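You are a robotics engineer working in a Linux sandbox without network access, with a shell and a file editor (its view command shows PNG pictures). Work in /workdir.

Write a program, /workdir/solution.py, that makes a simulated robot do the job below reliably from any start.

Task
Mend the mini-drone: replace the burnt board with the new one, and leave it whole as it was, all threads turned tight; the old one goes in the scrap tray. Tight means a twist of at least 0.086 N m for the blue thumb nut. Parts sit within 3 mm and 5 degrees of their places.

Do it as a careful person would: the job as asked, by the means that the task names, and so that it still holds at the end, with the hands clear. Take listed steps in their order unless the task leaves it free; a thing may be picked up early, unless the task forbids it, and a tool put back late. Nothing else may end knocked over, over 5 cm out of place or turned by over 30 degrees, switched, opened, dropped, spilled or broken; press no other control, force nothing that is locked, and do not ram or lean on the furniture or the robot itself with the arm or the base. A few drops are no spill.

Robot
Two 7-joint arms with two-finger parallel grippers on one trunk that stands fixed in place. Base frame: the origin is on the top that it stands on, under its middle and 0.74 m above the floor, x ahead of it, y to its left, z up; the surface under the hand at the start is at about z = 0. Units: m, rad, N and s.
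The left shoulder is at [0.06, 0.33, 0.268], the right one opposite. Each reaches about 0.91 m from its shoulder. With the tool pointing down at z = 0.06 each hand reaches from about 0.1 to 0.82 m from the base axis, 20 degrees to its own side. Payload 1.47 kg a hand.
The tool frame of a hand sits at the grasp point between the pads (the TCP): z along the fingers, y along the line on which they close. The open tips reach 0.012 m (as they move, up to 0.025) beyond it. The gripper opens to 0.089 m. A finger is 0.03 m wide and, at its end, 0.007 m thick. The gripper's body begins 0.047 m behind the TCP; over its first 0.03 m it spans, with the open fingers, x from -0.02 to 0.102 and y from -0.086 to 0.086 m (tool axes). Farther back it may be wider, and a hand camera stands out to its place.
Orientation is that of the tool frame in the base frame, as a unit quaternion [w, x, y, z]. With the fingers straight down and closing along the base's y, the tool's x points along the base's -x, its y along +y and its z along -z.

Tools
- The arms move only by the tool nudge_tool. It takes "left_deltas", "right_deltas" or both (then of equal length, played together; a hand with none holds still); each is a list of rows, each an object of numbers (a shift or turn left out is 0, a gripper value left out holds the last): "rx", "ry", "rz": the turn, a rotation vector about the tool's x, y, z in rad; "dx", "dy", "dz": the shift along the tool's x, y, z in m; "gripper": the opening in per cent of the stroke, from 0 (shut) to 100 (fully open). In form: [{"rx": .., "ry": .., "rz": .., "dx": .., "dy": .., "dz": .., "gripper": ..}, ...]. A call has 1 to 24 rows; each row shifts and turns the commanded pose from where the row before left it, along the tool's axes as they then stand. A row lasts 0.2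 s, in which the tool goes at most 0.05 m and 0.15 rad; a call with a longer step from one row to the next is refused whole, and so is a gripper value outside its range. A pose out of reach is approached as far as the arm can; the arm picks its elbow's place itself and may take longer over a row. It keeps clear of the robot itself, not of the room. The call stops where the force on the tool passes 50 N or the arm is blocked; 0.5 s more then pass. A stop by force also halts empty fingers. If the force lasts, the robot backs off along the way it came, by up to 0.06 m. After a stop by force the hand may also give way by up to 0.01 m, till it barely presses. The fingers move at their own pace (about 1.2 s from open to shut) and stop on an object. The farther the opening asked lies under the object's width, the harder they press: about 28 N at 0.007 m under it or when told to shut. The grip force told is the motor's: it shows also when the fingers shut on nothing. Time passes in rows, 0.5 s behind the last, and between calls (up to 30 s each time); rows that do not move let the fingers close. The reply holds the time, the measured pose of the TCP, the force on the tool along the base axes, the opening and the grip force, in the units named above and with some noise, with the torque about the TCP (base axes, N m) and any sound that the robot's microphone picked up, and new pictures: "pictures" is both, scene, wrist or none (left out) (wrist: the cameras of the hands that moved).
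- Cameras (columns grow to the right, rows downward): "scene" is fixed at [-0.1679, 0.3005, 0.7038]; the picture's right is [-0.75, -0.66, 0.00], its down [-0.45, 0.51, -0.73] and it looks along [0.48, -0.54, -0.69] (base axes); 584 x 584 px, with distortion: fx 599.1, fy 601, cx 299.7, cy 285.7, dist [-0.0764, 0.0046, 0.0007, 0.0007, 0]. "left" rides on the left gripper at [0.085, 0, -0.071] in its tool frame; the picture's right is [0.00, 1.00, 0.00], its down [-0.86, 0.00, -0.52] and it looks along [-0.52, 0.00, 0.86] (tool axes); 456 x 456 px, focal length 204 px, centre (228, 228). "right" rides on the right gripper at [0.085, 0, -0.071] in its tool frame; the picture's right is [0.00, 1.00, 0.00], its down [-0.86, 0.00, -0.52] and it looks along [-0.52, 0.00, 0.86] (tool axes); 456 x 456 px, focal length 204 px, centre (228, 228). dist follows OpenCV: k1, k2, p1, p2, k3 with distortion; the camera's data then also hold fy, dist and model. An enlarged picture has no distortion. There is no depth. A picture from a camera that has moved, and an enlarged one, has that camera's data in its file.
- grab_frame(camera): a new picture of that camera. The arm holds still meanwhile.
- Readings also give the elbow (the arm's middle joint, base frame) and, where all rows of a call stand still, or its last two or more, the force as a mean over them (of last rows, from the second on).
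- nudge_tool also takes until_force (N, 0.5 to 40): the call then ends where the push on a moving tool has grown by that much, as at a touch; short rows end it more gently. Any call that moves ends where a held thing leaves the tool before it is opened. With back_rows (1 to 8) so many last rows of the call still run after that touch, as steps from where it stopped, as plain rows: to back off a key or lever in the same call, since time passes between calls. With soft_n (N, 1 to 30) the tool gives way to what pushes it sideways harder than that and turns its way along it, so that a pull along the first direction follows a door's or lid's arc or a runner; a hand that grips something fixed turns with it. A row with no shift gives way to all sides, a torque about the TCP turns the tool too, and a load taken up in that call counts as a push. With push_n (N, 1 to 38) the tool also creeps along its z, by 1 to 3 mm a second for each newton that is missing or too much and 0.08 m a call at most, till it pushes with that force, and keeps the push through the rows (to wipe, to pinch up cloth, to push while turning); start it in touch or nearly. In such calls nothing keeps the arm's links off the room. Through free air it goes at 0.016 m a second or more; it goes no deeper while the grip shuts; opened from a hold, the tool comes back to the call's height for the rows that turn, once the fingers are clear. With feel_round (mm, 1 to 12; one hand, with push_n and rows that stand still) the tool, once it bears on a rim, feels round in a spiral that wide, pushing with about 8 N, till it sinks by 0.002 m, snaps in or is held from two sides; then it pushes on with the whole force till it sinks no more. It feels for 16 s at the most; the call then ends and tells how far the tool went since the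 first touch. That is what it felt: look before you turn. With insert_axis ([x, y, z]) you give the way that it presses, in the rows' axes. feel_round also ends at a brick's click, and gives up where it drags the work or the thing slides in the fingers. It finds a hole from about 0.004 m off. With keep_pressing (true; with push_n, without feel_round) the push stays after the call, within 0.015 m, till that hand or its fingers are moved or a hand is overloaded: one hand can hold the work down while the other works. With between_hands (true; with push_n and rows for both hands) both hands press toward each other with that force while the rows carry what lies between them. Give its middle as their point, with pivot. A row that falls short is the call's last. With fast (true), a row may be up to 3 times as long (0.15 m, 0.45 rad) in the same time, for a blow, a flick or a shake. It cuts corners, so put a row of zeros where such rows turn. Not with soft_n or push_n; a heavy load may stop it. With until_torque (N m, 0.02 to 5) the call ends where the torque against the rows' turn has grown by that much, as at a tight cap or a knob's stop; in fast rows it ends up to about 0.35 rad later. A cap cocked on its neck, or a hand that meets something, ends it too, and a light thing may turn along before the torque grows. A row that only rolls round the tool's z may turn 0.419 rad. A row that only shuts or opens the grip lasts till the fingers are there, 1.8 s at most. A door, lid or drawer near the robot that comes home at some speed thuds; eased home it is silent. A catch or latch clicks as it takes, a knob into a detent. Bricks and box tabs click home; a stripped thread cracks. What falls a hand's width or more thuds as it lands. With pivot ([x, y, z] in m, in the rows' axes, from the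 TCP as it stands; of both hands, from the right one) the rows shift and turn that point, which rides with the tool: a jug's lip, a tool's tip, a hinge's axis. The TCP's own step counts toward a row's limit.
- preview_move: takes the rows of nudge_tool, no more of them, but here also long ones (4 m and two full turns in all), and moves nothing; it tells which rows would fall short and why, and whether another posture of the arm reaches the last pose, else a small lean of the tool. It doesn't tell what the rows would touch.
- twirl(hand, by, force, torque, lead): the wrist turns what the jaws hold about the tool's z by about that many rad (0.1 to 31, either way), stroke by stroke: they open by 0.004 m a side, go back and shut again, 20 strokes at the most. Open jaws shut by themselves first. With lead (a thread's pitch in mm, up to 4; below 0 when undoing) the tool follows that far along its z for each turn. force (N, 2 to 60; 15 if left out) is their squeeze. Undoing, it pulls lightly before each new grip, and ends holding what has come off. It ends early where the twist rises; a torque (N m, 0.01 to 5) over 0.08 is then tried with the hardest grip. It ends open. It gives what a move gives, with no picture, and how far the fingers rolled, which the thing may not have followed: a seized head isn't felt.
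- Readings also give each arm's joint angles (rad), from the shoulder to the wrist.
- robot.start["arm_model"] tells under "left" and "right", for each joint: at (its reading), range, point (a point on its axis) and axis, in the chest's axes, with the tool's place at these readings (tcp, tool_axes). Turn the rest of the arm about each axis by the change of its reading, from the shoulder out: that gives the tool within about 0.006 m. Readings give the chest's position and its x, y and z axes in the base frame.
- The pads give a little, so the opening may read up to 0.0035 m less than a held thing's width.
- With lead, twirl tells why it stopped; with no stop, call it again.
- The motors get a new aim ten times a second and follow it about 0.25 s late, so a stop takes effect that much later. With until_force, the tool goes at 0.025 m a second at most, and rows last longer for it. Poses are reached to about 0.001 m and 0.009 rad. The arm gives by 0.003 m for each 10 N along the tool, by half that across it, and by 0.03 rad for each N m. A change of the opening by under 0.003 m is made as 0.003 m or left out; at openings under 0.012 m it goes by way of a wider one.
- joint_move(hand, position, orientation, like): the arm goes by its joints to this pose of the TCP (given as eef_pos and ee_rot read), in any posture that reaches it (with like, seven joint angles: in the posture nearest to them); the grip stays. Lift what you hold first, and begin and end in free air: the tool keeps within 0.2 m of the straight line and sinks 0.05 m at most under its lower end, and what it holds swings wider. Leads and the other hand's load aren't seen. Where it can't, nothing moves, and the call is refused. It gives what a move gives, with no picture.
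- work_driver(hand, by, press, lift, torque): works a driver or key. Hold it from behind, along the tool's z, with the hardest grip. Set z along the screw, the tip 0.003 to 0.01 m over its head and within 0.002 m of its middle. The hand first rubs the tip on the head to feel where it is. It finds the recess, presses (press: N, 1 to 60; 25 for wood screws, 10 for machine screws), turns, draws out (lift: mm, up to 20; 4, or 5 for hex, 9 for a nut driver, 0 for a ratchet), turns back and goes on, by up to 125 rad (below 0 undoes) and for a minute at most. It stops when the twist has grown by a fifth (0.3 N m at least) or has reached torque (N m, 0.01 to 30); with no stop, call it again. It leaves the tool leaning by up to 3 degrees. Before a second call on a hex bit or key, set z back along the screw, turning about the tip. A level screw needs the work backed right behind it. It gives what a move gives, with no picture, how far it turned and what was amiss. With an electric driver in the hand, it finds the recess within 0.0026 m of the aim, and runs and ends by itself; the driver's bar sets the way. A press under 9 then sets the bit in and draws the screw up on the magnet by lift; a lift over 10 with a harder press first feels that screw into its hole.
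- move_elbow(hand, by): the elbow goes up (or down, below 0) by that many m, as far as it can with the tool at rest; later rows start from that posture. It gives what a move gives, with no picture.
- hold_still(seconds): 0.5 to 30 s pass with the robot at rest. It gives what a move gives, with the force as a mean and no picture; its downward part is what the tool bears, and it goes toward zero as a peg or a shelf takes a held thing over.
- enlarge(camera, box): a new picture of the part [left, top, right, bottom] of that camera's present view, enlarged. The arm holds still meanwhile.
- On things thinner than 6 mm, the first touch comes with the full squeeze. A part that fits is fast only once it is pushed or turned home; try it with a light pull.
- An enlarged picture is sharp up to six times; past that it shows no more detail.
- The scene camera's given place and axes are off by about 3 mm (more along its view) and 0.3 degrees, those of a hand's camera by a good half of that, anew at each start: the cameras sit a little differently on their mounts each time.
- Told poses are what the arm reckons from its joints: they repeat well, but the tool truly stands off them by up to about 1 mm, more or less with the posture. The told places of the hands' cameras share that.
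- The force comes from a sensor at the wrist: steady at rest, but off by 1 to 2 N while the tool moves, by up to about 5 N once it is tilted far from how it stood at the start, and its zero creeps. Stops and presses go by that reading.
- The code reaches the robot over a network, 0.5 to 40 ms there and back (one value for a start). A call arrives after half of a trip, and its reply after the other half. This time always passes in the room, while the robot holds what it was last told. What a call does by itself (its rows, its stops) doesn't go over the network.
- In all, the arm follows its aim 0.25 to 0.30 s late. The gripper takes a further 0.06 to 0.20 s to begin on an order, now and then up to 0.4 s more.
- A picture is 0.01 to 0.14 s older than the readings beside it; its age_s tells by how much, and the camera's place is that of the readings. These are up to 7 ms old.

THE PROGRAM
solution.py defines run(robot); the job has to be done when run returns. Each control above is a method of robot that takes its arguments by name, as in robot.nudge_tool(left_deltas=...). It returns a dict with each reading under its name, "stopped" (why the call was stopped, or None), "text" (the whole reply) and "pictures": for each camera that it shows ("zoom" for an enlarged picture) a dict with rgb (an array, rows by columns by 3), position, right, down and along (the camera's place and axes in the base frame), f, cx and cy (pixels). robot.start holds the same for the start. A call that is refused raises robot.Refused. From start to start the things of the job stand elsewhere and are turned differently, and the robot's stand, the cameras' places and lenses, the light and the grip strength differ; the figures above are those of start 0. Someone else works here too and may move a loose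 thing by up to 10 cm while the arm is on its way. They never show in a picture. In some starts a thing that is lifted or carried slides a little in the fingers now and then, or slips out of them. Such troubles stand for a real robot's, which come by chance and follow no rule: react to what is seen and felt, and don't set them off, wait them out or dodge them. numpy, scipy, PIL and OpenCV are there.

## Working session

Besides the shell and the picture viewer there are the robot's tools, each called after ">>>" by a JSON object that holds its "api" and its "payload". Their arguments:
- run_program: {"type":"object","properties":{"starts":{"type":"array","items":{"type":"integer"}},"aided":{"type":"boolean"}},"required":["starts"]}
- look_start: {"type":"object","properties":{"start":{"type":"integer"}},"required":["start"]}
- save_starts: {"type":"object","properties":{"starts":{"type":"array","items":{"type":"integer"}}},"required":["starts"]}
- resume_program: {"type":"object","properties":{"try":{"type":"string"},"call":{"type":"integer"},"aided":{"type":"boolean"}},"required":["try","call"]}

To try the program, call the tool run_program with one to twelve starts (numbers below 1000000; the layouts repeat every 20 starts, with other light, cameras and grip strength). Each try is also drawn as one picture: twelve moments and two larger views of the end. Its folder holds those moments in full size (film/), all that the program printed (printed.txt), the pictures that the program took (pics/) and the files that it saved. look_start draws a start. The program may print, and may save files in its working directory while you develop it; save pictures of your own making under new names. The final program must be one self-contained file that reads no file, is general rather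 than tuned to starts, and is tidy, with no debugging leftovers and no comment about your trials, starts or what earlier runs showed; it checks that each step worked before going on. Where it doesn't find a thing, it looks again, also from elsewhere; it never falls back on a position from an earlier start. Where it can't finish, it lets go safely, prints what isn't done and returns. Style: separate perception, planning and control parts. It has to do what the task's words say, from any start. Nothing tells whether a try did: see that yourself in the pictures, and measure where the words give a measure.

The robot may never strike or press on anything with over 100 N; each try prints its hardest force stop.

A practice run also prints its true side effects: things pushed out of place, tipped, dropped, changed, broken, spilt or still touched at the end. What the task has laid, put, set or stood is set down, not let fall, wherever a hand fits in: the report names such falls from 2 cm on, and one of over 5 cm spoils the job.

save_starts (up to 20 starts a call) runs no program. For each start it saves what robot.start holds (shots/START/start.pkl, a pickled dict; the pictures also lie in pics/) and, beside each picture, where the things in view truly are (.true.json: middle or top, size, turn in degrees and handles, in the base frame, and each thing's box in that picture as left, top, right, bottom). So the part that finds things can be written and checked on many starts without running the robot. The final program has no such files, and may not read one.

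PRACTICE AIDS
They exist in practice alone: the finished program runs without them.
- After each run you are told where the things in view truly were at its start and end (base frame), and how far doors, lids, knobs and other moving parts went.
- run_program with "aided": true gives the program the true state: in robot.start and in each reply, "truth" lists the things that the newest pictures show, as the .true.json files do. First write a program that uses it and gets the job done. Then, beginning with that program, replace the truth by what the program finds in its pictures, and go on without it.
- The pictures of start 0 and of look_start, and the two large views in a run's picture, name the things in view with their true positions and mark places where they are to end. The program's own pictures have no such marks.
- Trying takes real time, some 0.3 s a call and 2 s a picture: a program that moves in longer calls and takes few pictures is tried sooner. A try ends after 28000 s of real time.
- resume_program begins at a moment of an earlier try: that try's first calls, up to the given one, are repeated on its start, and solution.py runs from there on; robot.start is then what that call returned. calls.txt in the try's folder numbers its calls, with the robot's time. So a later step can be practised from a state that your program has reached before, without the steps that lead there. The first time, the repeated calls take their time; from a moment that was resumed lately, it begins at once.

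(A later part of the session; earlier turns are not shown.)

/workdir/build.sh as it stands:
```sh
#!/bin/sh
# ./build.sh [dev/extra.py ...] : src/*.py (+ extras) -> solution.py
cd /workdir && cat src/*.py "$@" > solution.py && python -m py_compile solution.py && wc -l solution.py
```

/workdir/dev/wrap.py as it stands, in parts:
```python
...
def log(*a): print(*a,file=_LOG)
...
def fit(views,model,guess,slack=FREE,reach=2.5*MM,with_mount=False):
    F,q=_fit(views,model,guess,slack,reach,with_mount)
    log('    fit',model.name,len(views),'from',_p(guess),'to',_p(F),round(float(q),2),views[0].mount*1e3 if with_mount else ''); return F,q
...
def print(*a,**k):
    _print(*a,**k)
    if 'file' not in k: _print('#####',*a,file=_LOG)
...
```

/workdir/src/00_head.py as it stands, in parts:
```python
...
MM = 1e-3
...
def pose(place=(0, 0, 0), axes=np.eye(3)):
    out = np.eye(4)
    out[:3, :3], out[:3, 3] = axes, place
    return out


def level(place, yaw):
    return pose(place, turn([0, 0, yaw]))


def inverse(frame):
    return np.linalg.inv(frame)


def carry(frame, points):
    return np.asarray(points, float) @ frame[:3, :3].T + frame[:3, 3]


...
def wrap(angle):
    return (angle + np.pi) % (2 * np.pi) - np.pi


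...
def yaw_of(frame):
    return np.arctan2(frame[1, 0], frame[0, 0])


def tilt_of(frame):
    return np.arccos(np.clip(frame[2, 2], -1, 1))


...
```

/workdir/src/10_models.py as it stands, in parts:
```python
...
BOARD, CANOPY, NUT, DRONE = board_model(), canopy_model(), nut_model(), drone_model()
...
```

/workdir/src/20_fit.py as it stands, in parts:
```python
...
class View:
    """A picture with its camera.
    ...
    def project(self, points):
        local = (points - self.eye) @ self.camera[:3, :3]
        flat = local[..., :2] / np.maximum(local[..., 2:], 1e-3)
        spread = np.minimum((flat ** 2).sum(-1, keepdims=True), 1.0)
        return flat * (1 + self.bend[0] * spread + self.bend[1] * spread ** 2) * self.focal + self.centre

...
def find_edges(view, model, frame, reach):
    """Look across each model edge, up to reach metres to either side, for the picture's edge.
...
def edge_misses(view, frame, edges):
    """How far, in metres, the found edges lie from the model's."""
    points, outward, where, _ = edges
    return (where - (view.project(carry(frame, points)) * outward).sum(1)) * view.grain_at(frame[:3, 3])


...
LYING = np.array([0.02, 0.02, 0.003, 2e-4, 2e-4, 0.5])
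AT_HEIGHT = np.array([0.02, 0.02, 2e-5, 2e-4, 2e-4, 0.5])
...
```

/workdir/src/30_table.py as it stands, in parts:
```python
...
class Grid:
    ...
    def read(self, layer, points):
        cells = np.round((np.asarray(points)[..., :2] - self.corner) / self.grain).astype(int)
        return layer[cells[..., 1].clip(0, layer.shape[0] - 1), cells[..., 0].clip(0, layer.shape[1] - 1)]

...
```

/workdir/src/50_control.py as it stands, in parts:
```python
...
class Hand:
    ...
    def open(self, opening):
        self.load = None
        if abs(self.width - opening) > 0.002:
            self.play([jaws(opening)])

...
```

>>> {"api": "run_program", "payload": {"starts": [0,1,4,5], "aided": true}}

```text
start 0: the program ran to its end; ended at 516 s after 350 calls; force stops 0; side effects: whoop nut is still touched; picture: runs/010_start0/film.png
truly, at the start (base frame, m): ducted frame middle [0.204, -0.113, 0.03], turned -78.0 degrees; new board middle [0.353, -0.087, 0.005], turned 112.0 degrees; drone canopy middle [0.205, -0.113, 0.043], turned -78.0 degrees; blue thumb nut middle [0.174, -0.119, 0.059], turned -78.0 degrees; blue thumb nut middle [0.235, -0.106, 0.059], turned -78.0 degrees; burnt board middle [0.205, -0.113, 0.038], turned -78.0 degrees; scrap tray top [0.23, -0.3, 0.004], turned -93.0 degrees; scrap tray middle [0.23, -0.3, 0.011], turned -93.0 degrees; mini-drone leaflet middle [0.525, -0.149, 0.133], turned -94.0 degrees; lithium cell middle [0.381, 0.193, 0.041], turned -90.0 degrees; lithium cell middle [0.329, 0.193, 0.041], turned -90.0 degrees; lithium cell middle [0.381, 0.245, 0.041], turned -90.0 degrees; spares pad middle [0.23, 0.06, 0.004], turned -86.0 degrees; lithium cell middle [0.329, 0.245, 0.041], turned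 -90.0 degrees; cell stand middle [0.355, 0.245, 0.009], turned -90.0 degrees; lithium cell middle [0.381, 0.297, 0.041], turned -90.0 degrees
truly, at the end (base frame, m): ducted frame middle [0.203, -0.115, 0.03], turned -74.0 degrees; new board middle [0.204, -0.114, 0.038], turned -74.0 degrees; drone canopy middle [0.204, -0.115, 0.043], turned -75.0 degrees; blue thumb nut middle [0.329, 0.014, 0.006], turned -35.0 degrees; blue thumb nut middle [0.234, -0.107, 0.114], turned 9.0 degrees; burnt board middle [0.231, -0.3, 0.009], turned -93.0 degrees; scrap tray top [0.23, -0.3, 0.004], turned -93.0 degrees; spares pad middle [0.23, 0.06, 0.004], turned -86.0 degrees; scrap tray middle [0.23, -0.3, 0.011], turned -93.0 degrees; mini-drone leaflet middle [0.525, -0.149, 0.133], turned -94.0 degrees; lithium cell middle [0.329, 0.193, 0.041], turned -90.0 degrees; red socket cap middle [0.243, 0.21, 0.014], turned -90.0 degrees; brass thumb nut middle [0.187, 0.21, 0.012], turned 90.0 degrees; lithium cell middle [0.381, 0.193, 0.041], turned -90.0 degrees; lithium cell middle [0.329, 0.245, 0.041], turned -90.0 degrees; small parts board middle [0.215, 0.245, 0.01], turned -90.0 degrees
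look over the table: the pictures of the canopy don't agree
done: look over the table
done: take off the first nut
done: take off the second nut
done: take off the canopy
done: scrap the burnt board
done: fit the new board
done: put the canopy back
put the second nut back: the second nut stopped 6.4 mm above its seat
put the second nut back: the second nut stopped 6.2 mm above its seat
put the second nut back: the second nut stopped 6.1 mm above its seat
put the second nut back: the second nut stopped 6.3 mm above its seat
put the second nut back: the second nut stopped 6.1 mm above its seat
not done: put the second nut back, tighten the second nut, put the first nut back, tighten the first nut
calls 350 wall 985

start 1: the program ran to its end; ended at 450 s after 292 calls; force stops 0; side effects: none; picture: runs/010_start1/film.png
truly, at the start (base frame, m): ducted frame middle [0.184, -0.179, 0.03], turned -92.0 degrees; new board middle [0.264, 0.024, 0.01], turned 142.0 degrees; drone canopy middle [0.185, -0.179, 0.043], turned -92.0 degrees; blue thumb nut middle [0.154, -0.177, 0.059], turned -92.0 degrees; blue thumb nut middle [0.216, -0.18, 0.059], turned -92.0 degrees; burnt board middle [0.185, -0.179, 0.038], turned -92.0 degrees; scrap tray top [0.23, -0.35, 0.004], turned -93.0 degrees; mini-drone leaflet middle [0.543, -0.163, 0.133], turned -89.0 degrees; spares pad middle [0.312, -0.004, 0.004], turned -108.0 degrees; scrap tray middle [0.23, -0.35, 0.011], turned -93.0 degrees; lithium cell middle [0.381, 0.143, 0.041], turned -90.0 degrees; lithium cell middle [0.329, 0.143, 0.041], turned -90.0 degrees; lithium cell middle [0.381, 0.195, 0.041], turned -90.0 degrees; lithium cell middle [0.329, 0.195, 0.041], turned -90.0 degrees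; red socket cap middle [0.243, 0.16, 0.014], turned -90.0 degrees; cell stand middle [0.355, 0.195, 0.009], turned -90.0 degrees
truly, at the end (base frame, m): ducted frame middle [0.184, -0.179, 0.03], turned -89.0 degrees; new board middle [0.186, -0.179, 0.038], turned -89.0 degrees; drone canopy middle [0.185, -0.179, 0.043], turned -89.0 degrees; blue thumb nut middle [0.154, -0.18, 0.063], turned -65.0 degrees; blue thumb nut middle [0.216, -0.179, 0.063], turned -30.0 degrees; burnt board middle [0.23, -0.35, 0.009], turned -93.0 degrees; scrap tray top [0.23, -0.35, 0.004], turned -93.0 degrees; scrap tray middle [0.23, -0.35, 0.011], turned -93.0 degrees; spares pad middle [0.313, -0.004, 0.004], turned -108.0 degrees; brass thumb nut middle [0.187, 0.16, 0.012], turned 90.0 degrees; red socket cap middle [0.243, 0.16, 0.014], turned -90.0 degrees; lithium cell middle [0.329, 0.143, 0.041], turned -90.0 degrees; mini-drone leaflet middle [0.543, -0.163, 0.133], turned -89.0 degrees; small parts board middle [0.215, 0.195, 0.01], turned -90.0 degrees; lithium cell middle [0.381, 0.143, 0.041], turned -90.0 degrees; lithium cell middle [0.329, 0.195, 0.041], turned -90.0 degrees
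done: look over the table
done: take off the first nut
done: take off the second nut
done: take off the canopy
done: scrap the burnt board
done: fit the new board
done: put the canopy back
done: put the second nut back
done: tighten the second nut
put the first nut back: the first nut stopped 6.4 mm above its seat
put the first nut back: the first nut stopped 6.1 mm above its seat
done: put the first nut back
done: tighten the first nut
calls 292 wall 863

start 4: the program ran to its end; ended at 417 s after 248 calls; force stops 0; side effects: whoop burnt is still touched; picture: runs/010_start4/film.png
truly, at the start (base frame, m): ducted frame middle [0.188, -0.147, 0.03], turned -90.0 degrees; new board middle [0.074, 0.039, 0.011], turned -17.0 degrees; drone canopy middle [0.189, -0.147, 0.043], turned -90.0 degrees; blue thumb nut middle [0.158, -0.147, 0.059], turned -90.0 degrees; blue thumb nut middle [0.22, -0.147, 0.059], turned -90.0 degrees; burnt board middle [0.189, -0.147, 0.038], turned -90.0 degrees; scrap tray top [0.18, -0.35, 0.004], turned -93.0 degrees; mini-drone leaflet middle [0.461, -0.208, 0.133], turned -93.0 degrees; lithium cell middle [0.331, 0.143, 0.041], turned -90.0 degrees; lithium cell middle [0.279, 0.143, 0.041], turned -90.0 degrees; lithium cell middle [0.331, 0.195, 0.041], turned -90.0 degrees; scrap tray middle [0.18, -0.35, 0.011], turned -93.0 degrees; lithium cell middle [0.279, 0.195, 0.041], turned -90.0 degrees; cell stand middle [0.305, 0.195, 0.009], turned -90.0 degrees; spares pad middle [0.121, 0.048, 0.004], turned -89.0 degrees; red socket cap middle [0.193, 0.16, 0.014], turned -90.0 degrees
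truly, at the end (base frame, m): ducted frame middle [0.187, -0.148, 0.03], turned -87.0 degrees; new board middle [0.074, 0.039, 0.011], turned -17.0 degrees; drone canopy middle [0.449, 0.132, 0.01], turned -87.0 degrees; blue thumb nut middle [0.257, 0.019, 0.006], turned -43.0 degrees; blue thumb nut middle [0.284, -0.297, 0.006], turned -45.0 degrees; burnt board middle [0.225, -0.351, 0.13], turned -90.0 degrees; scrap tray top [0.18, -0.35, 0.004], turned -93.0 degrees; scrap tray middle [0.18, -0.35, 0.011], turned -93.0 degrees; mini-drone leaflet middle [0.461, -0.208, 0.133], turned -93.0 degrees; spares pad middle [0.121, 0.048, 0.004], turned -89.0 degrees
done: look over the table
done: take off the first nut
done: take off the second nut
done: take off the canopy
scrap the burnt board: the scrap tray isn't in view
scrap the burnt board: the scrap tray isn't in view
scrap the burnt board: the scrap tray isn't in view
scrap the burnt board: the scrap tray isn't in view
scrap the burnt board: the scrap tray isn't in view
not done: scrap the burnt board, fit the new board, put the canopy back, put the second nut back, tighten the second nut, put the first nut back, tighten the first nut
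calls 248 wall 871

start 5: the program ran to its end; ended at 617 s after 407 calls; force stops 0; side effects: none; picture: runs/010_start5/film.png
truly, at the start (base frame, m): ducted frame middle [0.211, -0.162, 0.03], turned -98.0 degrees; new board middle [0.458, -0.169, 0.005], turned -76.0 degrees; drone canopy middle [0.212, -0.162, 0.043], turned -98.0 degrees; blue thumb nut middle [0.181, -0.158, 0.059], turned -98.0 degrees; blue thumb nut middle [0.243, -0.166, 0.059], turned -98.0 degrees; burnt board middle [0.212, -0.162, 0.038], turned -98.0 degrees; scrap tray top [0.28, -0.35, 0.004], turned -93.0 degrees; scrap tray middle [0.28, -0.35, 0.011], turned -93.0 degrees; mini-drone leaflet middle [0.61, -0.151, 0.133], turned -89.0 degrees; lithium cell middle [0.431, 0.143, 0.041], turned -90.0 degrees; lithium cell middle [0.379, 0.143, 0.041], turned -90.0 degrees; lithium cell middle [0.431, 0.195, 0.041], turned -90.0 degrees; spares pad middle [0.28, 0.01, 0.004], turned -86.0 degrees; lithium cell middle [0.379, 0.195, 0.041], turned -90.0 degrees; cell stand middle [0.405, 0.195, 0.009], turned -90.0 degrees; lithium cell middle [0.431, 0.247, 0.041], turned -90.0 degrees
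truly, at the end (base frame, m): ducted frame middle [0.208, -0.161, 0.03], turned -95.0 degrees; new board middle [0.208, -0.161, 0.038], turned -95.0 degrees; drone canopy middle [0.209, -0.161, 0.043], turned -95.0 degrees; blue thumb nut middle [0.183, -0.167, 0.061], turned -147.0 degrees; blue thumb nut middle [0.245, -0.172, 0.061], turned 40.0 degrees; burnt board middle [0.28, -0.349, 0.009], turned -93.0 degrees; scrap tray top [0.28, -0.35, 0.004], turned -93.0 degrees; spares pad middle [0.28, 0.01, 0.004], turned -86.0 degrees; scrap tray middle [0.28, -0.35, 0.011], turned -93.0 degrees; brass thumb nut middle [0.237, 0.16, 0.012], turned 90.0 degrees; red socket cap middle [0.293, 0.16, 0.014], turned -90.0 degrees; lithium cell middle [0.379, 0.143, 0.041], turned -90.0 degrees; small parts board middle [0.265, 0.195, 0.01], turned -90.0 degrees; lithium cell middle [0.431, 0.143, 0.041], turned -90.0 degrees; brass thumb nut middle [0.237, 0.23, 0.012], turned 90.0 degrees; lithium cell middle [0.379, 0.195, 0.041], turned -90.0 degrees
look over the table: the canopy isn't in view
look over the table: the canopy isn't in view
look over the table: the canopy isn't in view
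done: look over the table
done: take off the first nut
done: take off the second nut
done: take off the canopy
done: scrap the burnt board
done: fit the new board
put the canopy back: the canopy stopped 27.0 mm above its seat
done: put the canopy back
put the second nut back: the second nut stopped 9.8 mm above its seat
put the second nut back: the second nut stopped 9.8 mm above its seat
done: put the second nut back
done: tighten the second nut
done: put the first nut back
done: tighten the first nut
calls 407 wall 1128
```

```bash
cd /workdir
ls runs/010_start0; grep -v truth runs/010_start0/log.txt | cut -c1-230 | head -75
```

```text
calls.txt
film
film.png
log.txt
pics
printed.txt
solution.py
1 joint 0  {'hand': 'right', 'position': [0.298, -0.33, 0.87], 'orientation': [3.806263289803785e-17, 0.7833269096274834, 4.7964939628064285e-17, 0.6216099682706644], 'like': [0, -0.7, 0, 1.3, 0, 1.2, 0]} t=3.5 [0.4627, -0.0098, 0
2 hold_ 0  {'seconds': 0.5} t=4.5 [0.4627, -0.0097, 0.313] q7 -2.419 w 0.0887 F [0.01, -0.01, 0.0] T [0.0, 0.0, 0.0] 
3 grab_frame {'camera': 'left'}
4 nudge 13   t=7.7 [0.2999, -0.05, 0.3299] q7 -0.593 w 0.0887 F [-0.07, 0.03, -0.08] T [0.01, 0.02, -0.01] 
5 grab_frame {'camera': 'left'}
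6 nudge 13   t=10.9 [0.3304, -0.08, 0.3295] q7 0.998 w 0.0887 F [0.03, -0.08, 0.08] T [0.0, -0.01, 0.0] 
7 grab_frame {'camera': 'left'}
    survey ('[205.5 -113.0 33.0] y-172.5 t0.0', '[229.6 -301.9 12.0] y86.8 t0.0', '[232.8 57.9 8.0] y3.4 t0.0')
8 preview 5 ok
9 nudge 11   t=17.6 [0.1456, -0.1126, 0.1506] q7 1.403 w 0.0887 F [-0.06, 0.05, -0.06] T [-0.01, 0.01, 0.0] 
10 enlarge {'camera': 'left', 'box': [157, 70, 297, 210]}
11 nudge 4   t=18.9 [0.2055, -0.1133, 0.1512] q7 1.307 w 0.0887 F [0.22, 0.01, -0.04] T [-0.01, -0.03, 0.0] 
12 enlarge {'camera': 'left', 'box': [168, 148, 285, 265]}
    fit canopy 1 from [205.1 -113.0 33.0] y-168.7 t0.0 to [206.1 -113.0 33.0] y-168.6 t0.0 0.68 
13 nudge 5   t=20.6 [0.2054, -0.1125, 0.128] q7 1.63 w 0.0887 F [0.0, 0.0, 0.0] T [0.01, 0.01, 0.0] 
14 enlarge {'camera': 'left', 'box': [161, 157, 294, 290]}
15 nudge 14   t=23.9 [0.2071, -0.1135, 0.1282] q7 0.093 w 0.0887 F [-0.1, 0.0, -0.1] T [0.0, 0.0, -0.01] 
16 enlarge {'camera': 'left', 'box': [162, 159, 294, 291]}
17 nudge 14   t=27.3 [0.2052, -0.1134, 0.1282] q7 -1.464 w 0.0887 F [0.0, -0.1, 0.0] T [0.02, 0.0, 0.0] 
18 enlarge {'camera': 'left', 'box': [161, 159, 293, 291]}
    fit canopy 5 from [206.1 -113.0 33.0] y-168.6 t0.0 to [204.6 -112.3 33.0] y-168.7 t0.0 0.77 [-0.4642  1.6135  0.1804  1.0913 -1.89    0.6835]
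##### look over the table: the pictures of the canopy don't agree
19 nudge 2   t=28.4 [0.2056, -0.1131, 0.1345] q7 -1.475 w 0.0887 F [0.0, -0.1, -0.1] T [0.01, 0.0, 0.0] 
20 nudge 11   t=31.2 [0.3001, -0.0502, 0.3305] q7 -0.627 w 0.0887 F [-0.07, 0.29, 0.14] T [0.02, -0.01, 0.0] 
21 grab_frame {'camera': 'left'}
22 nudge 13   t=34.4 [0.3298, -0.0801, 0.3301] q7 1.016 w 0.0887 F [-0.06, -0.04, -0.07] T [0.0, -0.01, 0.0] 
23 grab_frame {'camera': 'left'}
    survey ('[205.5 -111.5 33.0] y-165.0 t0.0', '[230.2 -301.8 12.0] y87.1 t0.0', '[233.2 57.9 8.0] y93.6 t0.0')
24 preview 5 ok
25 nudge 11   t=40.5 [0.1457, -0.1121, 0.1513] q7 1.414 w 0.0887 F [-0.15, 0.02, -0.03] T [-0.01, 0.0, 0.0] 
26 enlarge {'camera': 'left', 'box': [155, 70, 294, 209]}
27 nudge 4   t=41.9 [0.2057, -0.1118, 0.1513] q7 1.326 w 0.0887 F [-0.1, 0.1, -0.2] T [-0.01, -0.02, 0.0] 
28 enlarge {'camera': 'left', 'box': [168, 147, 285, 264]}
    fit canopy 1 from [205.1 -113.2 33.0] y-168.7 t0.0 to [206.1 -113.2 33.0] y-168.7 t0.0 0.83 
29 nudge 5   t=43.5 [0.2063, -0.1135, 0.1281] q7 1.681 w 0.0887 F [-0.1, 0.1, -0.1] T [-0.02, -0.01, 0.01] 
30 enlarge {'camera': 'left', 'box': [160, 158, 292, 290]}
31 nudge 14   t=46.9 [0.206, -0.113, 0.1278] q7 0.15 w 0.0887 F [0.0, 0.0, 0.0] T [0.01, 0.0, 0.0] 
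32 enlarge {'camera': 'left', 'box': [160, 157, 293, 290]}
33 nudge 14   t=50.3 [0.2063, -0.1134, 0.1278] q7 -1.351 w 0.0887 F [0.0, 0.0, 0.1] T [0.01, 0.01, 0.01] 
34 enlarge {'camera': 'left', 'box': [161, 158, 294, 291]}
    fit canopy 5 from [206.1 -113.2 33.0] y-168.7 t0.0 to [204.6 -112.4 33.0] y-168.5 t0.0 0.86 [-1.035   1.0312  0.1379 -2.3849  1.4917  0.2567]
##### done: look over the table
35 preview 4 ok
36 nudge 5   t=52.0 [0.2614, -0.0933, 0.1509] q7 -1.534 w 0.0887 F [0.32, 0.05, 0.01] T [0.02, 0.0, 0.0] 
37 enlarge {'camera': 'left', 'box': [156, 70, 295, 209]}
38 nudge 4   t=53.4 [0.205, -0.1125, 0.1509] q7 -1.41 w 0.0887 F [-0.3, 0.03, -0.1] T [0.0, 0.01, 0.01] 
39 enlarge {'camera': 'left', 'box': [167, 147, 285, 265]}
    fit canopy 1 from [205.4 -111.8 33.0] y-168.7 t0.0 to [204.3 -112.3 33.0] y-168.6 t0.0 0.74 
    fit thumb nut 2 from [174.0 -118.4 53.0] y-168.6 t0.0 to [174.2 -118.2 52.6] y-139.8 t0.0 0.84 
40 preview 4 ok
41 nudge 1 [29]  t=55.1 [0.2045, -0.1124, 0.151] q7 -1.414 w 0.026 F [-0.02, 0.01, -0.05] T [-0.01, -0.02, 0.0] 
42 nudge 11   t=57.8 [0.1745, -0.1179, 0.1355] q7 -0.201 w 0.026 F [0.0, 0.03, 0.02] T [-0.01, 0.0, -0.01] 
43 enlarge {'camera': 'left', 'box': [189, 184, 265, 260]}
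    fit thumb nut 1 from [174.2 -118.2 52.6] y-139.8 t0.0 to [174.0 -118.3 52.6] y-139.8 t0.0 0.93 
44 nudge 4   t=59.2 [0.1735, -0.119, 0.093] q7 -0.098 w 0.026 F [0.0, 0.1, 0.1] T [-0.01, 0.0, 0.0] 
45 nudge 2   t=60.2 [0.1744, -0.1183, 0.0943] q7 -0.103 w 0.026 F [-0.1, 0.0, -0.1] T [0.0, 0.0, 0.0] 
46 nudge 2   t=61.1 [0.1743, -0.1184, 0.0943] q7 -0.115 w 0.026 F [-0.1, -0.1, -0.2] T [0.02, 0.0, -0.01] 
47 nudge 10  {'until_force': 3.0} t=63.7 [0.1741, -0.1186, 0.0793] q7 -0.084 w 0.026 F [-0.1, 0.0, 0.0] T [0.0, -0.01, 0.0] 
48 preview 24 fall short: row 18, 19, 20, 21, 22, 23, 24 (row 18: the arm would meet the robot's body; short by 0.0 m and 0.279 rad; another posture of the arm reac
49 preview 24 fall short: row 16, 17, 18, 19, 20, 21, 22, 23, 24 (row 16: joint 7 at its end (1 is at the shoulder); short by 0.0 m and 0.244 rad; another posture o
    roll_room [-3.84, 3.36]
50 nudge 9   t=66.1 [0.1743, -0.1189, 0.0796] q7 -3.037 w 0.026 F [-0.3, -0.1, -0.1] T [0.01, -0.06, -0.01] 
51 nudge 16 [0]  t=70.2 [0.1736, -0.12, 0.0798] q7 2.021 w 0.016 F [-1.1, 0.3, 5.5] T [-0.06, -0.05, -0.02] 
52 nudge 16 [29]  t=74.3 [0.1745, -0.119, 0.0805] q7 -3.042 w 0.026 F [0.4, 0.3, 0.0] T [-0.04, 0.03, 0.0] 
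53 nudge 16 [0]  t=78.8 [0.1741, -0.1207, 0.0805] q7 2.03 w 0.0156 F [1.2, -1.1, 3.8] T [-0.06, 0.0, -0.01] 
54 nudge 16 [29]  t=82.9 [0.1744, -0.1193, 0.0813] q7 -3.06 w 0.0257 F [0.0, -0.1, 0.1] T [0.01, 0.01, 0.01] 
55 nudge 16 [0]  t=87.3 [0.1741, -0.1201, 0.0812] q7 2.018 w 0.0156 F [-1.3, 0.2, 5.9] T [0.06, 0.08, 0.0] 
56 nudge 16 [29]  t=91.6 [0.1743, -0.1187, 0.0817] q7 -3.063 w 0.0257 F [0.1, 0.0, 0.0] T [-0.01, 0.01, 0.0] 
57 nudge 16 [0]  t=95.9 [0.1738, -0.1206, 0.082] q7 2.025 w 0.016 F [-1.8, 1.2, 6.9] T [-0.05, 0.05, -0.02] 
58 nudge 16 [29]  t=99.8 [0.175, -0.1192, 0.0822] q7 -3.067 w 0.026 F [0.1, 0.1, 0.1] T [-0.01, 0.01, -0.01] 
59 nudge 16 [0]  t=104.0 [0.1739, -0.1197, 0.0826] q7 2.021 w 0.0156 F [-2.2, 1.3, 7.9] T [0.01, 0.1, -0.02] 
60 nudge 16 [29]  t=108.2 [0.1749, -0.1192, 0.0827] q7 -3.068 w 0.0257 F [0.1, 0.0, 0.2] T [0.0, 0.02, -0.01] 
61 nudge 16 [0]  t=112.3 [0.1735, -0.1201, 0.0832] q7 2.012 w 0.0156 F [-0.6, 0.8, 5.7] T [0.03, 0.05, -0.01] 
62 nudge 16 [29]  t=116.6 [0.1747, -0.1186, 0.0829] q7 -3.063 w 0.0257 F [0.2, 0.0, -0.2] T [0.0, 0.03, -0.01] 
63 nudge 16 [0]  t=121.0 [0.1743, -0.1201, 0.0836] q7 2.009 w 0.016 F [0.0, -0.9, 4.6] T [-0.02, -0.06, -0.01] 
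```

```bash
cd /workdir; ls runs/010_start0/pics | head -8; grep -v truth runs/010_start0/log.txt | grep -v "^[0-9]* \(preview [0-9]* ok\|enlarge\)" | awk '/done: take off the second/{f=1} f' | grep -v "nudge.*F \[-\?0\.[0-3].*, -\?0\.[0-3]*\] T" | cut -c1-210 | head -90
```

```text
000_left.json
000_left.png
000_right.json
000_right.png
000_scene.json
000_scene.png
003_left.json
003_left.png
##### done: take off the second nut
119 nudge 10   t=238.7 [0.1605, -0.1516, 0.1506] q7 2.18 w 0.0257 F [-0.3, 0.11, 0.05] T [0.04, 0.01, -0.01] 
    fit canopy 1 from [203.0 -114.1 33.0] y-164.4 t0.0 to [204.0 -112.9 33.0] y-164.4 t0.0 0.81 
    fit canopy 1 from [204.0 -112.9 33.0] y-164.4 t0.0 to [203.5 -112.7 33.0] y-164.4 t0.0 1.0 
131 nudge 1 [0]  t=251.5 [0.2035, -0.113, 0.0627] q7 1.67 w 0.0449 F [0.16, -0.19, 0.24] T [0.02, 0.04, -0.01] 
    held_as [-0.0571 -0.     29.6977] 0.3
    fit canopy 1 from [376.1 93.7 39.4] y-164.4 t0.0 to [375.0 94.1 38.7] y-164.4 t0.4 0.85 
    check_grip (np.True_, array([-1.0034, -0.6656, 30.3832]), np.float64(0.7))
139 nudge 11  {'until_force': 3.0} t=263.4 [0.3768, 0.0933, 0.0301] q7 0.976 w 0.0449 F [-0.1, -0.1, 0.9] T [0.07, 0.04, -0.01] stopped in row 11 (left hand): the force on the tool changed by as much as was ask
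    lower -0.29
140 nudge 1 [65]  t=264.6 [0.376, 0.0941, 0.0302] q7 0.974 w 0.058 F [0.17, -0.13, 0.34] T [0.05, 0.04, -0.01] 
##### done: take off the canopy
143 nudge 14   t=269.3 [0.1459, -0.1283, 0.1511] q7 1.71 w 0.058 F [-0.1, -0.53, 0.14] T [0.04, 0.0, -0.01] 
    fit board 1 from [203.2 -112.5 33.0] y-160.0 t0.0 to [203.2 -112.7 33.0] y-164.4 t0.0 0.91 
    fit plate 2 from [203.2 -112.7 33.0] y-164.4 t0.0 to [203.5 -112.6 33.0] y-164.4 t0.0 0.85 
148 nudge 1 [52]  t=272.4 [0.2039, -0.1129, 0.1511] q7 1.569 w 0.0461 F [0.02, -0.15, 0.16] T [0.02, 0.0, -0.01] 
    fit board 1 from [203.5 -112.6 33.0] y-164.4 t0.0 to [203.5 -112.7 33.0] y-164.4 t0.0 0.78 
    held_as [ 0.4341  0.     26.4022] 0.2
157 preview 5 fall short: row 4, 5 (row 4: the arm would meet the other arm; short by 0.011 m and 0.0 rad; no clear posture reaches the last pose from here; it does
    find_tray [229.7 -299.6 20.0] y86.8 t0.0
    fit board 1 from [213.3 -244.8 125.5] y105.7 t0.1 to [213.3 -243.3 125.0] y105.6 t0.7 0.71 
    check_grip (np.True_, array([-1.0449, -0.3788, 26.8554]), np.float64(0.9))
164 nudge 20  {'until_force': 3.0} t=293.9 [0.2309, -0.2998, 0.0306] q7 1.429 w 0.0343 F [0.2, -0.4, 0.7] T [0.05, 0.03, 0.0] stopped in row 20 (left hand): the force on the tool changed by as much as was asked
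    lower -0.27
165 nudge 1 [52]  t=295.1 [0.2309, -0.2997, 0.0305] q7 1.429 w 0.0464 F [0.15, -0.28, 0.27] T [0.04, 0.02, 0.0] 
##### done: scrap the burnt board
168 nudge 16   t=301.8 [0.3004, -0.0505, 0.3307] q7 -0.606 w 0.0887 F [-0.03, 0.26, 0.24] T [0.04, 0.02, 0.0] 
169 grab_frame {'camera': 'left'}
171 grab_frame {'camera': 'left'}
    survey ('[201.0 -113.0 33.0] y-165.0 t0.0', '[227.5 -301.9 12.0] y86.7 t0.0', '[230.5 59.0 8.0] y3.6 t0.0')
    candidates ['[352.5 -87.5 2.0] y15.0 t0.0', '[201.0 -93.5 2.0] y-15.0 t0.0', '[210.0 -123.5 2.0] y45.0 t0.0']
173 nudge 9   t=312.5 [0.2916, -0.088, 0.1205] q7 1.166 w 0.0887 F [0.3, -0.1, 0.4] T [0.03, 0.04, 0.0] 
    fit board 1 from [353.5 -87.7 2.0] y20.0 t0.0 to [353.6 -87.8 2.0] y21.4 t0.0 0.94 
    fit board 2 from [353.6 -87.8 2.0] y21.4 t0.0 to [353.5 -87.5 1.2] y21.2 t1.2 0.71 
    fit board 2 from [354.3 -87.7 8.0] y21.4 t0.0 to [353.5 -87.5 1.2] y21.2 t1.2 0.71 
    fit board 2 from [352.9 -87.8 -4.0] y21.4 t0.0 to [353.5 -87.5 1.2] y21.2 t1.2 0.71 
    fit board 2 from [353.6 -87.8 2.0] y22.7 t17.0 to [353.5 -87.5 1.2] y21.2 t1.2 0.71 
    fit board 2 from [354.3 -87.7 8.0] y22.7 t17.0 to [355.3 -87.0 4.6] y25.2 t16.1 0.26 
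    fit board 2 from [352.9 -87.8 -4.0] y22.7 t17.0 to [353.5 -87.5 1.2] y21.2 t1.2 0.71 
    fit board 2 from [353.6 -87.8 2.0] y20.1 t17.0 to [353.5 -87.5 1.2] y21.2 t1.2 0.71 
    fit board 2 from [354.3 -87.7 8.0] y20.1 t17.0 to [353.0 -86.9 2.4] y21.2 t7.3 0.53 
    fit board 2 from [352.9 -87.8 -4.0] y20.1 t17.0 to [353.2 -87.9 -5.1] y19.4 t9.9 0.21 
    fit board 2 from [353.6 -87.8 2.0] y22.7 t17.0 to [353.5 -87.5 1.2] y21.2 t1.2 0.72 
    fit board 2 from [354.3 -87.7 8.0] y22.7 t17.0 to [353.5 -87.6 1.2] y21.2 t1.2 0.71 
    fit board 2 from [352.9 -87.8 -4.0] y22.7 t17.0 to [354.0 -87.7 -3.8] y21.7 t6.3 0.29 
    fit board 2 from [353.6 -87.8 2.0] y20.1 t17.0 to [353.5 -87.5 1.2] y21.2 t1.2 0.71 
    fit board 2 from [354.3 -87.7 8.0] y20.1 t17.0 to [353.5 -87.5 1.2] y21.2 t1.2 0.71 
    fit board 2 from [352.9 -87.8 -4.0] y20.1 t17.0 to [352.5 -87.5 -6.0] y21.1 t10.9 0.21 
178 nudge 1 [52]  t=316.3 [0.3534, -0.0869, 0.1196] q7 1.079 w 0.0461 F [0.06, -0.16, 0.09] T [0.03, 0.02, 0.0] 
    fit board 1 from [353.5 -87.5 1.2] y21.2 t0.0 to [353.8 -87.0 1.2] y21.4 t0.0 0.98 
185 nudge 1 [0]  t=325.1 [0.3541, -0.087, 0.0273] q7 1.513 w 0.0343 F [0.06, -0.12, 0.37] T [0.0, 0.02, -0.01] 
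    held_as [-0.3242 -0.     26.1024] -0.0
    fit board 1 from [354.3 -87.0 41.5] y21.0 t0.0 to [352.7 -86.8 39.9] y20.9 t0.4 0.76 
    check_grip (np.True_, array([-1.6976, -0.8044, 27.6816]), np.float64(0.4))
    fit plate 1 from [203.2 -112.6 33.0] y-162.0 t0.0 to [203.2 -112.6 33.0] y-164.4 t0.0 1.0 
    fit board 1 from [202.8 -112.8 59.1] y-164.7 t0.1 to [202.3 -112.2 59.5] y-164.7 t0.2 0.8 
    check_grip (np.True_, array([-1.4323, -0.014 , 27.272 ]), np.float64(0.2))
197 nudge 15  {'until_force': 3.0} t=343.2 [0.2019, -0.1134, 0.0604] q7 -1.293 w 0.0343 F [0.1, -0.1, 0.8] T [0.05, 0.01, 0.0] stopped in row 14 (left hand): the force on the tool changed by as much as was aske
    lower 0.12
198 nudge 1 [52]  t=344.3 [0.2019, -0.1134, 0.0604] q7 -1.293 w 0.0464 F [0.14, -0.07, 0.28] T [0.02, 0.01, 0.0] 
##### done: fit the new board
    fit canopy 1 from [377.6 94.9 0.0] y-164.4 t0.0 to [376.3 94.6 -0.0] y-164.3 t0.0 0.52 
    fit canopy 2 from [376.3 94.6 -0.0] y-164.3 t0.0 to [376.3 94.5 -0.6] y-164.4 t0.3 0.74 
    fit canopy 2 from [375.6 94.3 6.0] y-164.3 t0.0 to [376.3 94.5 -0.6] y-164.4 t0.3 0.75 
    fit canopy 2 from [377.0 94.9 -6.0] y-164.3 t0.0 to [376.3 94.5 -0.6] y-164.4 t0.3 0.75 
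206 nudge 1 [65]  t=351.3 [0.3759, 0.0938, 0.1179] q7 -2.302 w 0.0585 F [0.19, -0.11, 0.04] T [0.03, 0.03, 0.0] 
    fit canopy 1 from [376.3 94.5 -0.6] y-164.4 t0.0 to [375.8 94.5 -0.6] y-164.5 t0.0 0.98 
    held_as [-0.2563 -0.     29.7082] 0.1
    fit canopy 1 from [375.5 94.5 39.5] y-164.9 t0.0 to [375.5 94.9 39.4] y-164.9 t0.3 0.82 
    check_grip (np.True_, array([-0.2206, -0.3664, 29.7929]), np.float64(0.4))
    fit board 1 from [202.5 -112.8 33.1] y-160.0 t0.0 to [202.7 -112.8 33.1] y-164.1 t0.0 1.0 
    fit plate 1 from [202.7 -112.8 33.1] y-164.1 t0.0 to [203.1 -112.8 33.1] y-164.2 t0.0 1.0 
    fit canopy 1 from [203.1 -111.3 73.8] y-163.9 t0.3 to [203.2 -111.1 74.8] y-163.8 t0.8 0.73 
    check_grip (np.True_, array([ 0.0193, -0.4741, 28.7916]), np.float64(-0.1))
    lower 0.21
226 nudge 1 [65]  t=383.7 [0.2032, -0.1134, 0.062] q7 0.986 w 0.058 F [0.04, -0.33, 0.07] T [0.04, 0.01, 0.0] 
##### done: put the canopy back
    fit thumb nut 1 from [333.2 -234.3 0.0] y-137.9 t0.0 to [333.4 -234.2 -0.0] y-131.1 t0.0 0.38 
    fit thumb nut 2 from [333.4 -234.2 -0.0] y-131.1 t0.0 to [333.0 -233.9 -0.8] y-132.6 t0.0 0.7 
    fit thumb nut 2 from [334.1 -234.0 6.0] y-131.1 t0.0 to [334.0 -233.7 1.5] y-173.2 t0.0 0.63 
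    fit thumb nut 2 from [332.7 -234.4 -6.0] y-131.1 t0.0 to [332.6 -234.0 -1.7] y-134.7 t0.0 0.73 
234 nudge 1 [29]  t=390.1 [0.3327, -0.2342, 0.1183] q7 0.99 w 0.026 F [-0.02, -0.16, 0.06] T [0.04, 0.01, 0.0] 
    fit thumb nut 1 from [332.6 -234.0 -1.7] y-134.7 t0.0 to [333.4 -232.8 -1.7] y-134.7 t0.0 0.98 
    held_as [-0.1576  0.     28.4147] 0.0
    fit thumb nut 1 from [333.4 -232.4 38.3] y90.2 t0.0 to [333.6 -231.9 39.1] y90.2 t5.4 0.64 
    check_grip (np.True_, array([-0.7374, -0.1943, 27.5601]), np.float64(5.4))
    fit canopy 1 from [202.8 -111.7 33.2] y-164.3 t0.0 to [203.5 -113.0 33.2] y-164.5 t0.0 0.7 
    fit thumb nut 1 from [233.8 -103.8 72.8] y111.7 t0.4 to [233.7 -103.2 72.6] y111.7 t3.5 0.66 
    check_grip (np.True_, array([-1.3458, -0.3816, 27.6959]), np.float64(8.7))
252 nudge 11  {'until_force': 3.0} t=412.9 [0.2314, -0.1027, 0.087] q7 -0.258 w 0.016 F [0.0, 0.0, 1.0] T [0.04, 0.04, -0.01] stopped in row 6 (left hand): the force on the tool changed by as much as was asked;
```

```bash
cd /workdir; cat runs/010_start0/pics/010_zoom.json; echo; sed -n 8,16p runs/010_start0/calls.txt | cut -c1-200; cat > dev/lib.py <<'E'
import json,glob,sys,pickle,os
for _f in sorted(glob.glob('/workdir/src/*.py')): exec(open(_f).read())
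np.set_printoptions(precision=2,suppress=True,linewidth=190)
def pic(run,n):
    f=glob.glob(f'/workdir/runs/{run}/pics/{n:03d}_*.png')[0]; j=json.load(open(f[:-4]+'.json')); j['rgb']=cv2.imread(f)[...,::-1].copy(); return j
def P(F): return f"[{F[0,3]*1e3:.2f} {F[1,3]*1e3:.2f} {F[2,3]*1e3:.2f}] y{np.degrees(yaw_of(F)):.1f} t{np.degrees(tilt_of(F)):.1f}"
def calls(run):
    out={}
    for l in open(f'/workdir/runs/{run}/log.txt'):
        m=re.match(r'(\d+) .*t=([\d.]+) (\[[^\]]*\])',l)
        if m: out[int(m.group(1))]=np.array(eval(m.group(3)))
    return out
def overlay(view,model,F,scale=1):
    im=cv2.resize(view.rgb.clip(0,255).astype('u1'),None,fx=scale,fy=scale)
    e=find_edges(view,model,F,0.8*MM); ok=e[3]&(abs(edge_misses(view,F,e))<0.25e-3)
    for p,o in zip(view.project(carry(F,e[0])),ok): cv2.circle(im,tuple(((p+.5)*scale).astype(int)),1,(0,255,0) if o else (255,0,0),-1)
    return im
def show(ims,cols=4,name='a'):
    ims=list(ims); h,w=ims[0].shape[:2]; ims=[cv2.resize(i.clip(0,255).astype('u1'),(w,h)) for i in ims]
    while len(ims)%cols and len(ims)>cols: ims.append(np.zeros_like(ims[0]))
    cv2.imwrite(f'/workdir/view/{name}.png',np.vstack([np.hstack(ims[i:i+cols]) for i in range(0,len(ims),cols)])[...,::-1])
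E
cat > /tmp/a.py <<'E'
exec(open('/workdir/dev/lib.py').read())
run='010_start0'; C=calls(run)
CT=np.array([0.085,0,-0.0705])
ns=[10,12,14,16,18,26,28,30,32,34,37,39]
vs=[View(pic(run,n)) for n in ns]
F,q=fit(vs,CANOPY,level([.2046,-.1124,.033],np.radians(-168.6)),AT_HEIGHT,with_mount=True); print(P(F),q,vs[0].mount*1e3)
a=np.radians(31.15); CR=np.array([[0,1,0],[-np.cos(a),0,-np.sin(a)],[-np.sin(a),0,np.cos(a)]]).T
for n,v in zip(ns,vs):
    T=v.told@inverse(pose(CT,CR)); G,q=fit([v],CANOPY,F,AT_HEIGHT); H,q2=fit([v],CANOPY,F,LYING)
    d=inverse(T)[:3,:3]@(G[:3,3]-F[:3,3])
    print(n,'age',pic(run,n).get('age_s'),'moved since reply',(T[:3,3]-C[n-1])*1e3,'lean',T[:2,2]*1e3,'dev tool',d[:2]*1e3,round(q,2),P(H),round(q2,2))
E
python /tmp/a.py
```

```text
8 14.8 s preview_move
9 17.6 s nudge_tool
10 17.6 s enlarge
11 18.9 s nudge_tool
12 19.0 s enlarge
13 20.6 s nudge_tool
14 20.6 s enlarge
15 23.9 s nudge_tool
16 24.0 s enlargecat: runs/010_start0/pics/010_zoom.json: No such file or directory
Traceback (most recent call last):
  File "/tmp/a.py", line 5, in <module>
    vs=[View(pic(run,n)) for n in ns]
             ~~~^^^^^^^
  File "<string>", line 5, in pic
IndexError: list index out of range
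```

```bash
cd /workdir; ls runs/010_start0/pics | grep png | tr '\n' ' ' | cut -c1-900; echo; cat runs/010_start0/pics/003_left.json; ls runs/010_start0/pics | grep png | wc -l;  grep -c "enlarge\|grab_frame" runs/010_start0/log.txt
```

```text
000_left.png 000_right.png 000_scene.png 003_left.png 006_left.png 008_left.png 012_zoom.png 014_zoom.png 017_zoom.png 019_zoom.png 022_zoom.png 025_left.png 028_left.png 032_zoom.png 034_zoom.png 036_zoom.png 039_zoom.png 041_zoom.png 045_zoom.png 047_zoom.png 052_zoom.png 088_zoom.png 099_zoom.png 101_zoom.png 104_zoom.png 138_zoom.png 147_zoom.png 150_zoom.png 154_zoom.png 164_zoom.png 174_zoom.png 176_zoom.png 180_zoom.png 191_zoom.png 192_zoom.png 201_left.png 203_left.png 206_zoom.png 208_zoom.png 213_zoom.png 220_zoom.png 224_zoom.png 227_zoom.png 236_zoom.png 238_zoom.png 244_zoom.png 251_zoom.png 254_zoom.png 256_zoom.png 266_zoom.png 268_zoom.png 272_zoom.png 280_zoom.png 283_zoom.png 285_zoom.png 292_zoom.png 296_zoom.png 298_zoom.png 305_zoom.png 308_zoom.png 318_zoom.png 320_zoom.png 323_zoom.png 330_zoom.png 333_zoom.png 335_zoom.png 343_zoom.png 346_zoom.png 348_zoom.png 3

{"position": [0.3776, -0.0094, 0.3834], "right": [0.0008, 1.0, 0.0008], "down": [0.856, -0.0011, 0.5169], "along": [0.5169, 0.0003, -0.856], "f": 203.5, "cx": 228.0, "cy": 228.0, "age_s": 0.111}77
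74
```

```bash
cd /workdir; python - <<'E'
s=open('dev/lib.py').read()
s=s.replace('''    f=glob.glob(f'/workdir/runs/{run}/pics/{n:03d}_*.png')[0];''','''    ns=[int(l.split()[0]) for l in open(f'/workdir/runs/{run}/log.txt') if re.match(r'\\d+ (enlarge|grab_frame)',l)]
    f=sorted((x for x in glob.glob(f'/workdir/runs/{run}/pics/*.png') if '/000_' not in x),key=lambda x:int(os.path.basename(x).split('_')[0]))[-len(ns):][ns.index(n)];''')
open('dev/lib.py','w').write(s)
E
python /tmp/a.py
```

```text
[204.59 -112.25 33.00] y-168.6 t0.0 0.7928483353884094 [-0.54  0.76  0.15 -4.03 -1.41 -0.96]
10 age 0.116 moved since reply [0.3  0.38 0.12] lean [-1.41 -1.18] dev tool [ 0.11 -0.13] 0.85 [204.71 -112.12 32.65] y-168.5 t0.0 0.83
12 age 0.125 moved since reply [-0.23  0.37 -0.14] lean [5.2  4.37] dev tool [-0.44  0.02] 0.96 [204.11 -112.26 32.94] y-168.6 t0.0 0.96
14 age 0.129 moved since reply [ 0.1   0.46 -0.18] lean [-3.96  3.94] dev tool [0.02 0.03] 0.97 [204.61 -112.28 33.00] y-168.6 t0.0 0.97
16 age 0.107 moved since reply [0.03 0.13 0.09] lean [0.94 0.21] dev tool [-0.11 -0.01] 0.9 [204.54 -112.09 32.87] y-168.6 t0.0 0.88
18 age 0.109 moved since reply [-0.16  0.23  0.04] lean [-0.66 -4.01] dev tool [-0.02 -0.04] 0.95 [204.71 -112.25 32.79] y-168.6 t0.0 0.96
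26 age 0.11 moved since reply [0.05 0.07 0.24] lean [ 0.69 -4.05] dev tool [0.21 0.06] 0.8 [204.77 -112.32 32.76] y-168.6 t0.0 0.8
28 age 0.119 moved since reply [ 0.13  0.49 -0.28] lean [-3.8   3.19] dev tool [-0.03 -0.09] 0.95 [204.52 -112.16 32.93] y-168.7 t0.0 0.96
30 age 0.11 moved since reply [0.03 0.19 0.07] lean [ 1.03 -1.98] dev tool [-0.03  0.22] 0.98 [204.71 -112.44 33.18] y-168.5 t0.0 0.98
32 age 0.111 moved since reply [-0.07  0.15 -0.15] lean [1.4  7.28] dev tool [-0.04  0.08] 0.92 [204.47 -112.16 32.81] y-168.6 t0.0 0.94
34 age 0.123 moved since reply [-0.19 -0.04 -0.1 ] lean [ 0.65 -1.89] dev tool [ 0.02 -0.18] 0.96 [204.65 -112.41 32.93] y-168.6 t0.0 0.97
37 age 0.114 moved since reply [0.05 0.1  0.05] lean [-1.59  2.94] dev tool [0.16 0.02] 0.76 [204.43 -112.28 32.73] y-168.6 t0.0 0.75
39 age 0.122 moved since reply [-0.31  0.3   0.38] lean [-1.3   3.38] dev tool [0.03 0.24] 0.96 [204.49 -112.03 32.99] y-168.6 t0.0 0.97
```

```bash
cd /workdir; grep -B2 "check_grip" runs/010_start0/log.txt | grep enlarge | cut -c1-30 | tr '\n' ' '; cat > /tmp/a.py <<'E'
exec(open('/workdir/dev/lib.py').read())
run='010_start0'
ls=open(f'/workdir/runs/{run}/log.txt').read().split('\n'); ns=[]; last=None
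for l in ls:
    if re.match(r'\d+ enlarge',l): last=int(l.split()[0])
    if 'check_grip' in l: ns.append(last)
print(ns)
show([pic(run,n)['rgb'] for n in [ns[0],ns[1],ns[2],ns[4],ns[6],ns[8],ns[9],ns[10]]])
E
python /tmp/a.py
```

```text
[70, 111, 135, 161, 187, 193, 216, 221, 243, 248, 255, 260, 267, 270, 291, 296, 303, 308, 315, 318, 339, 344]
```

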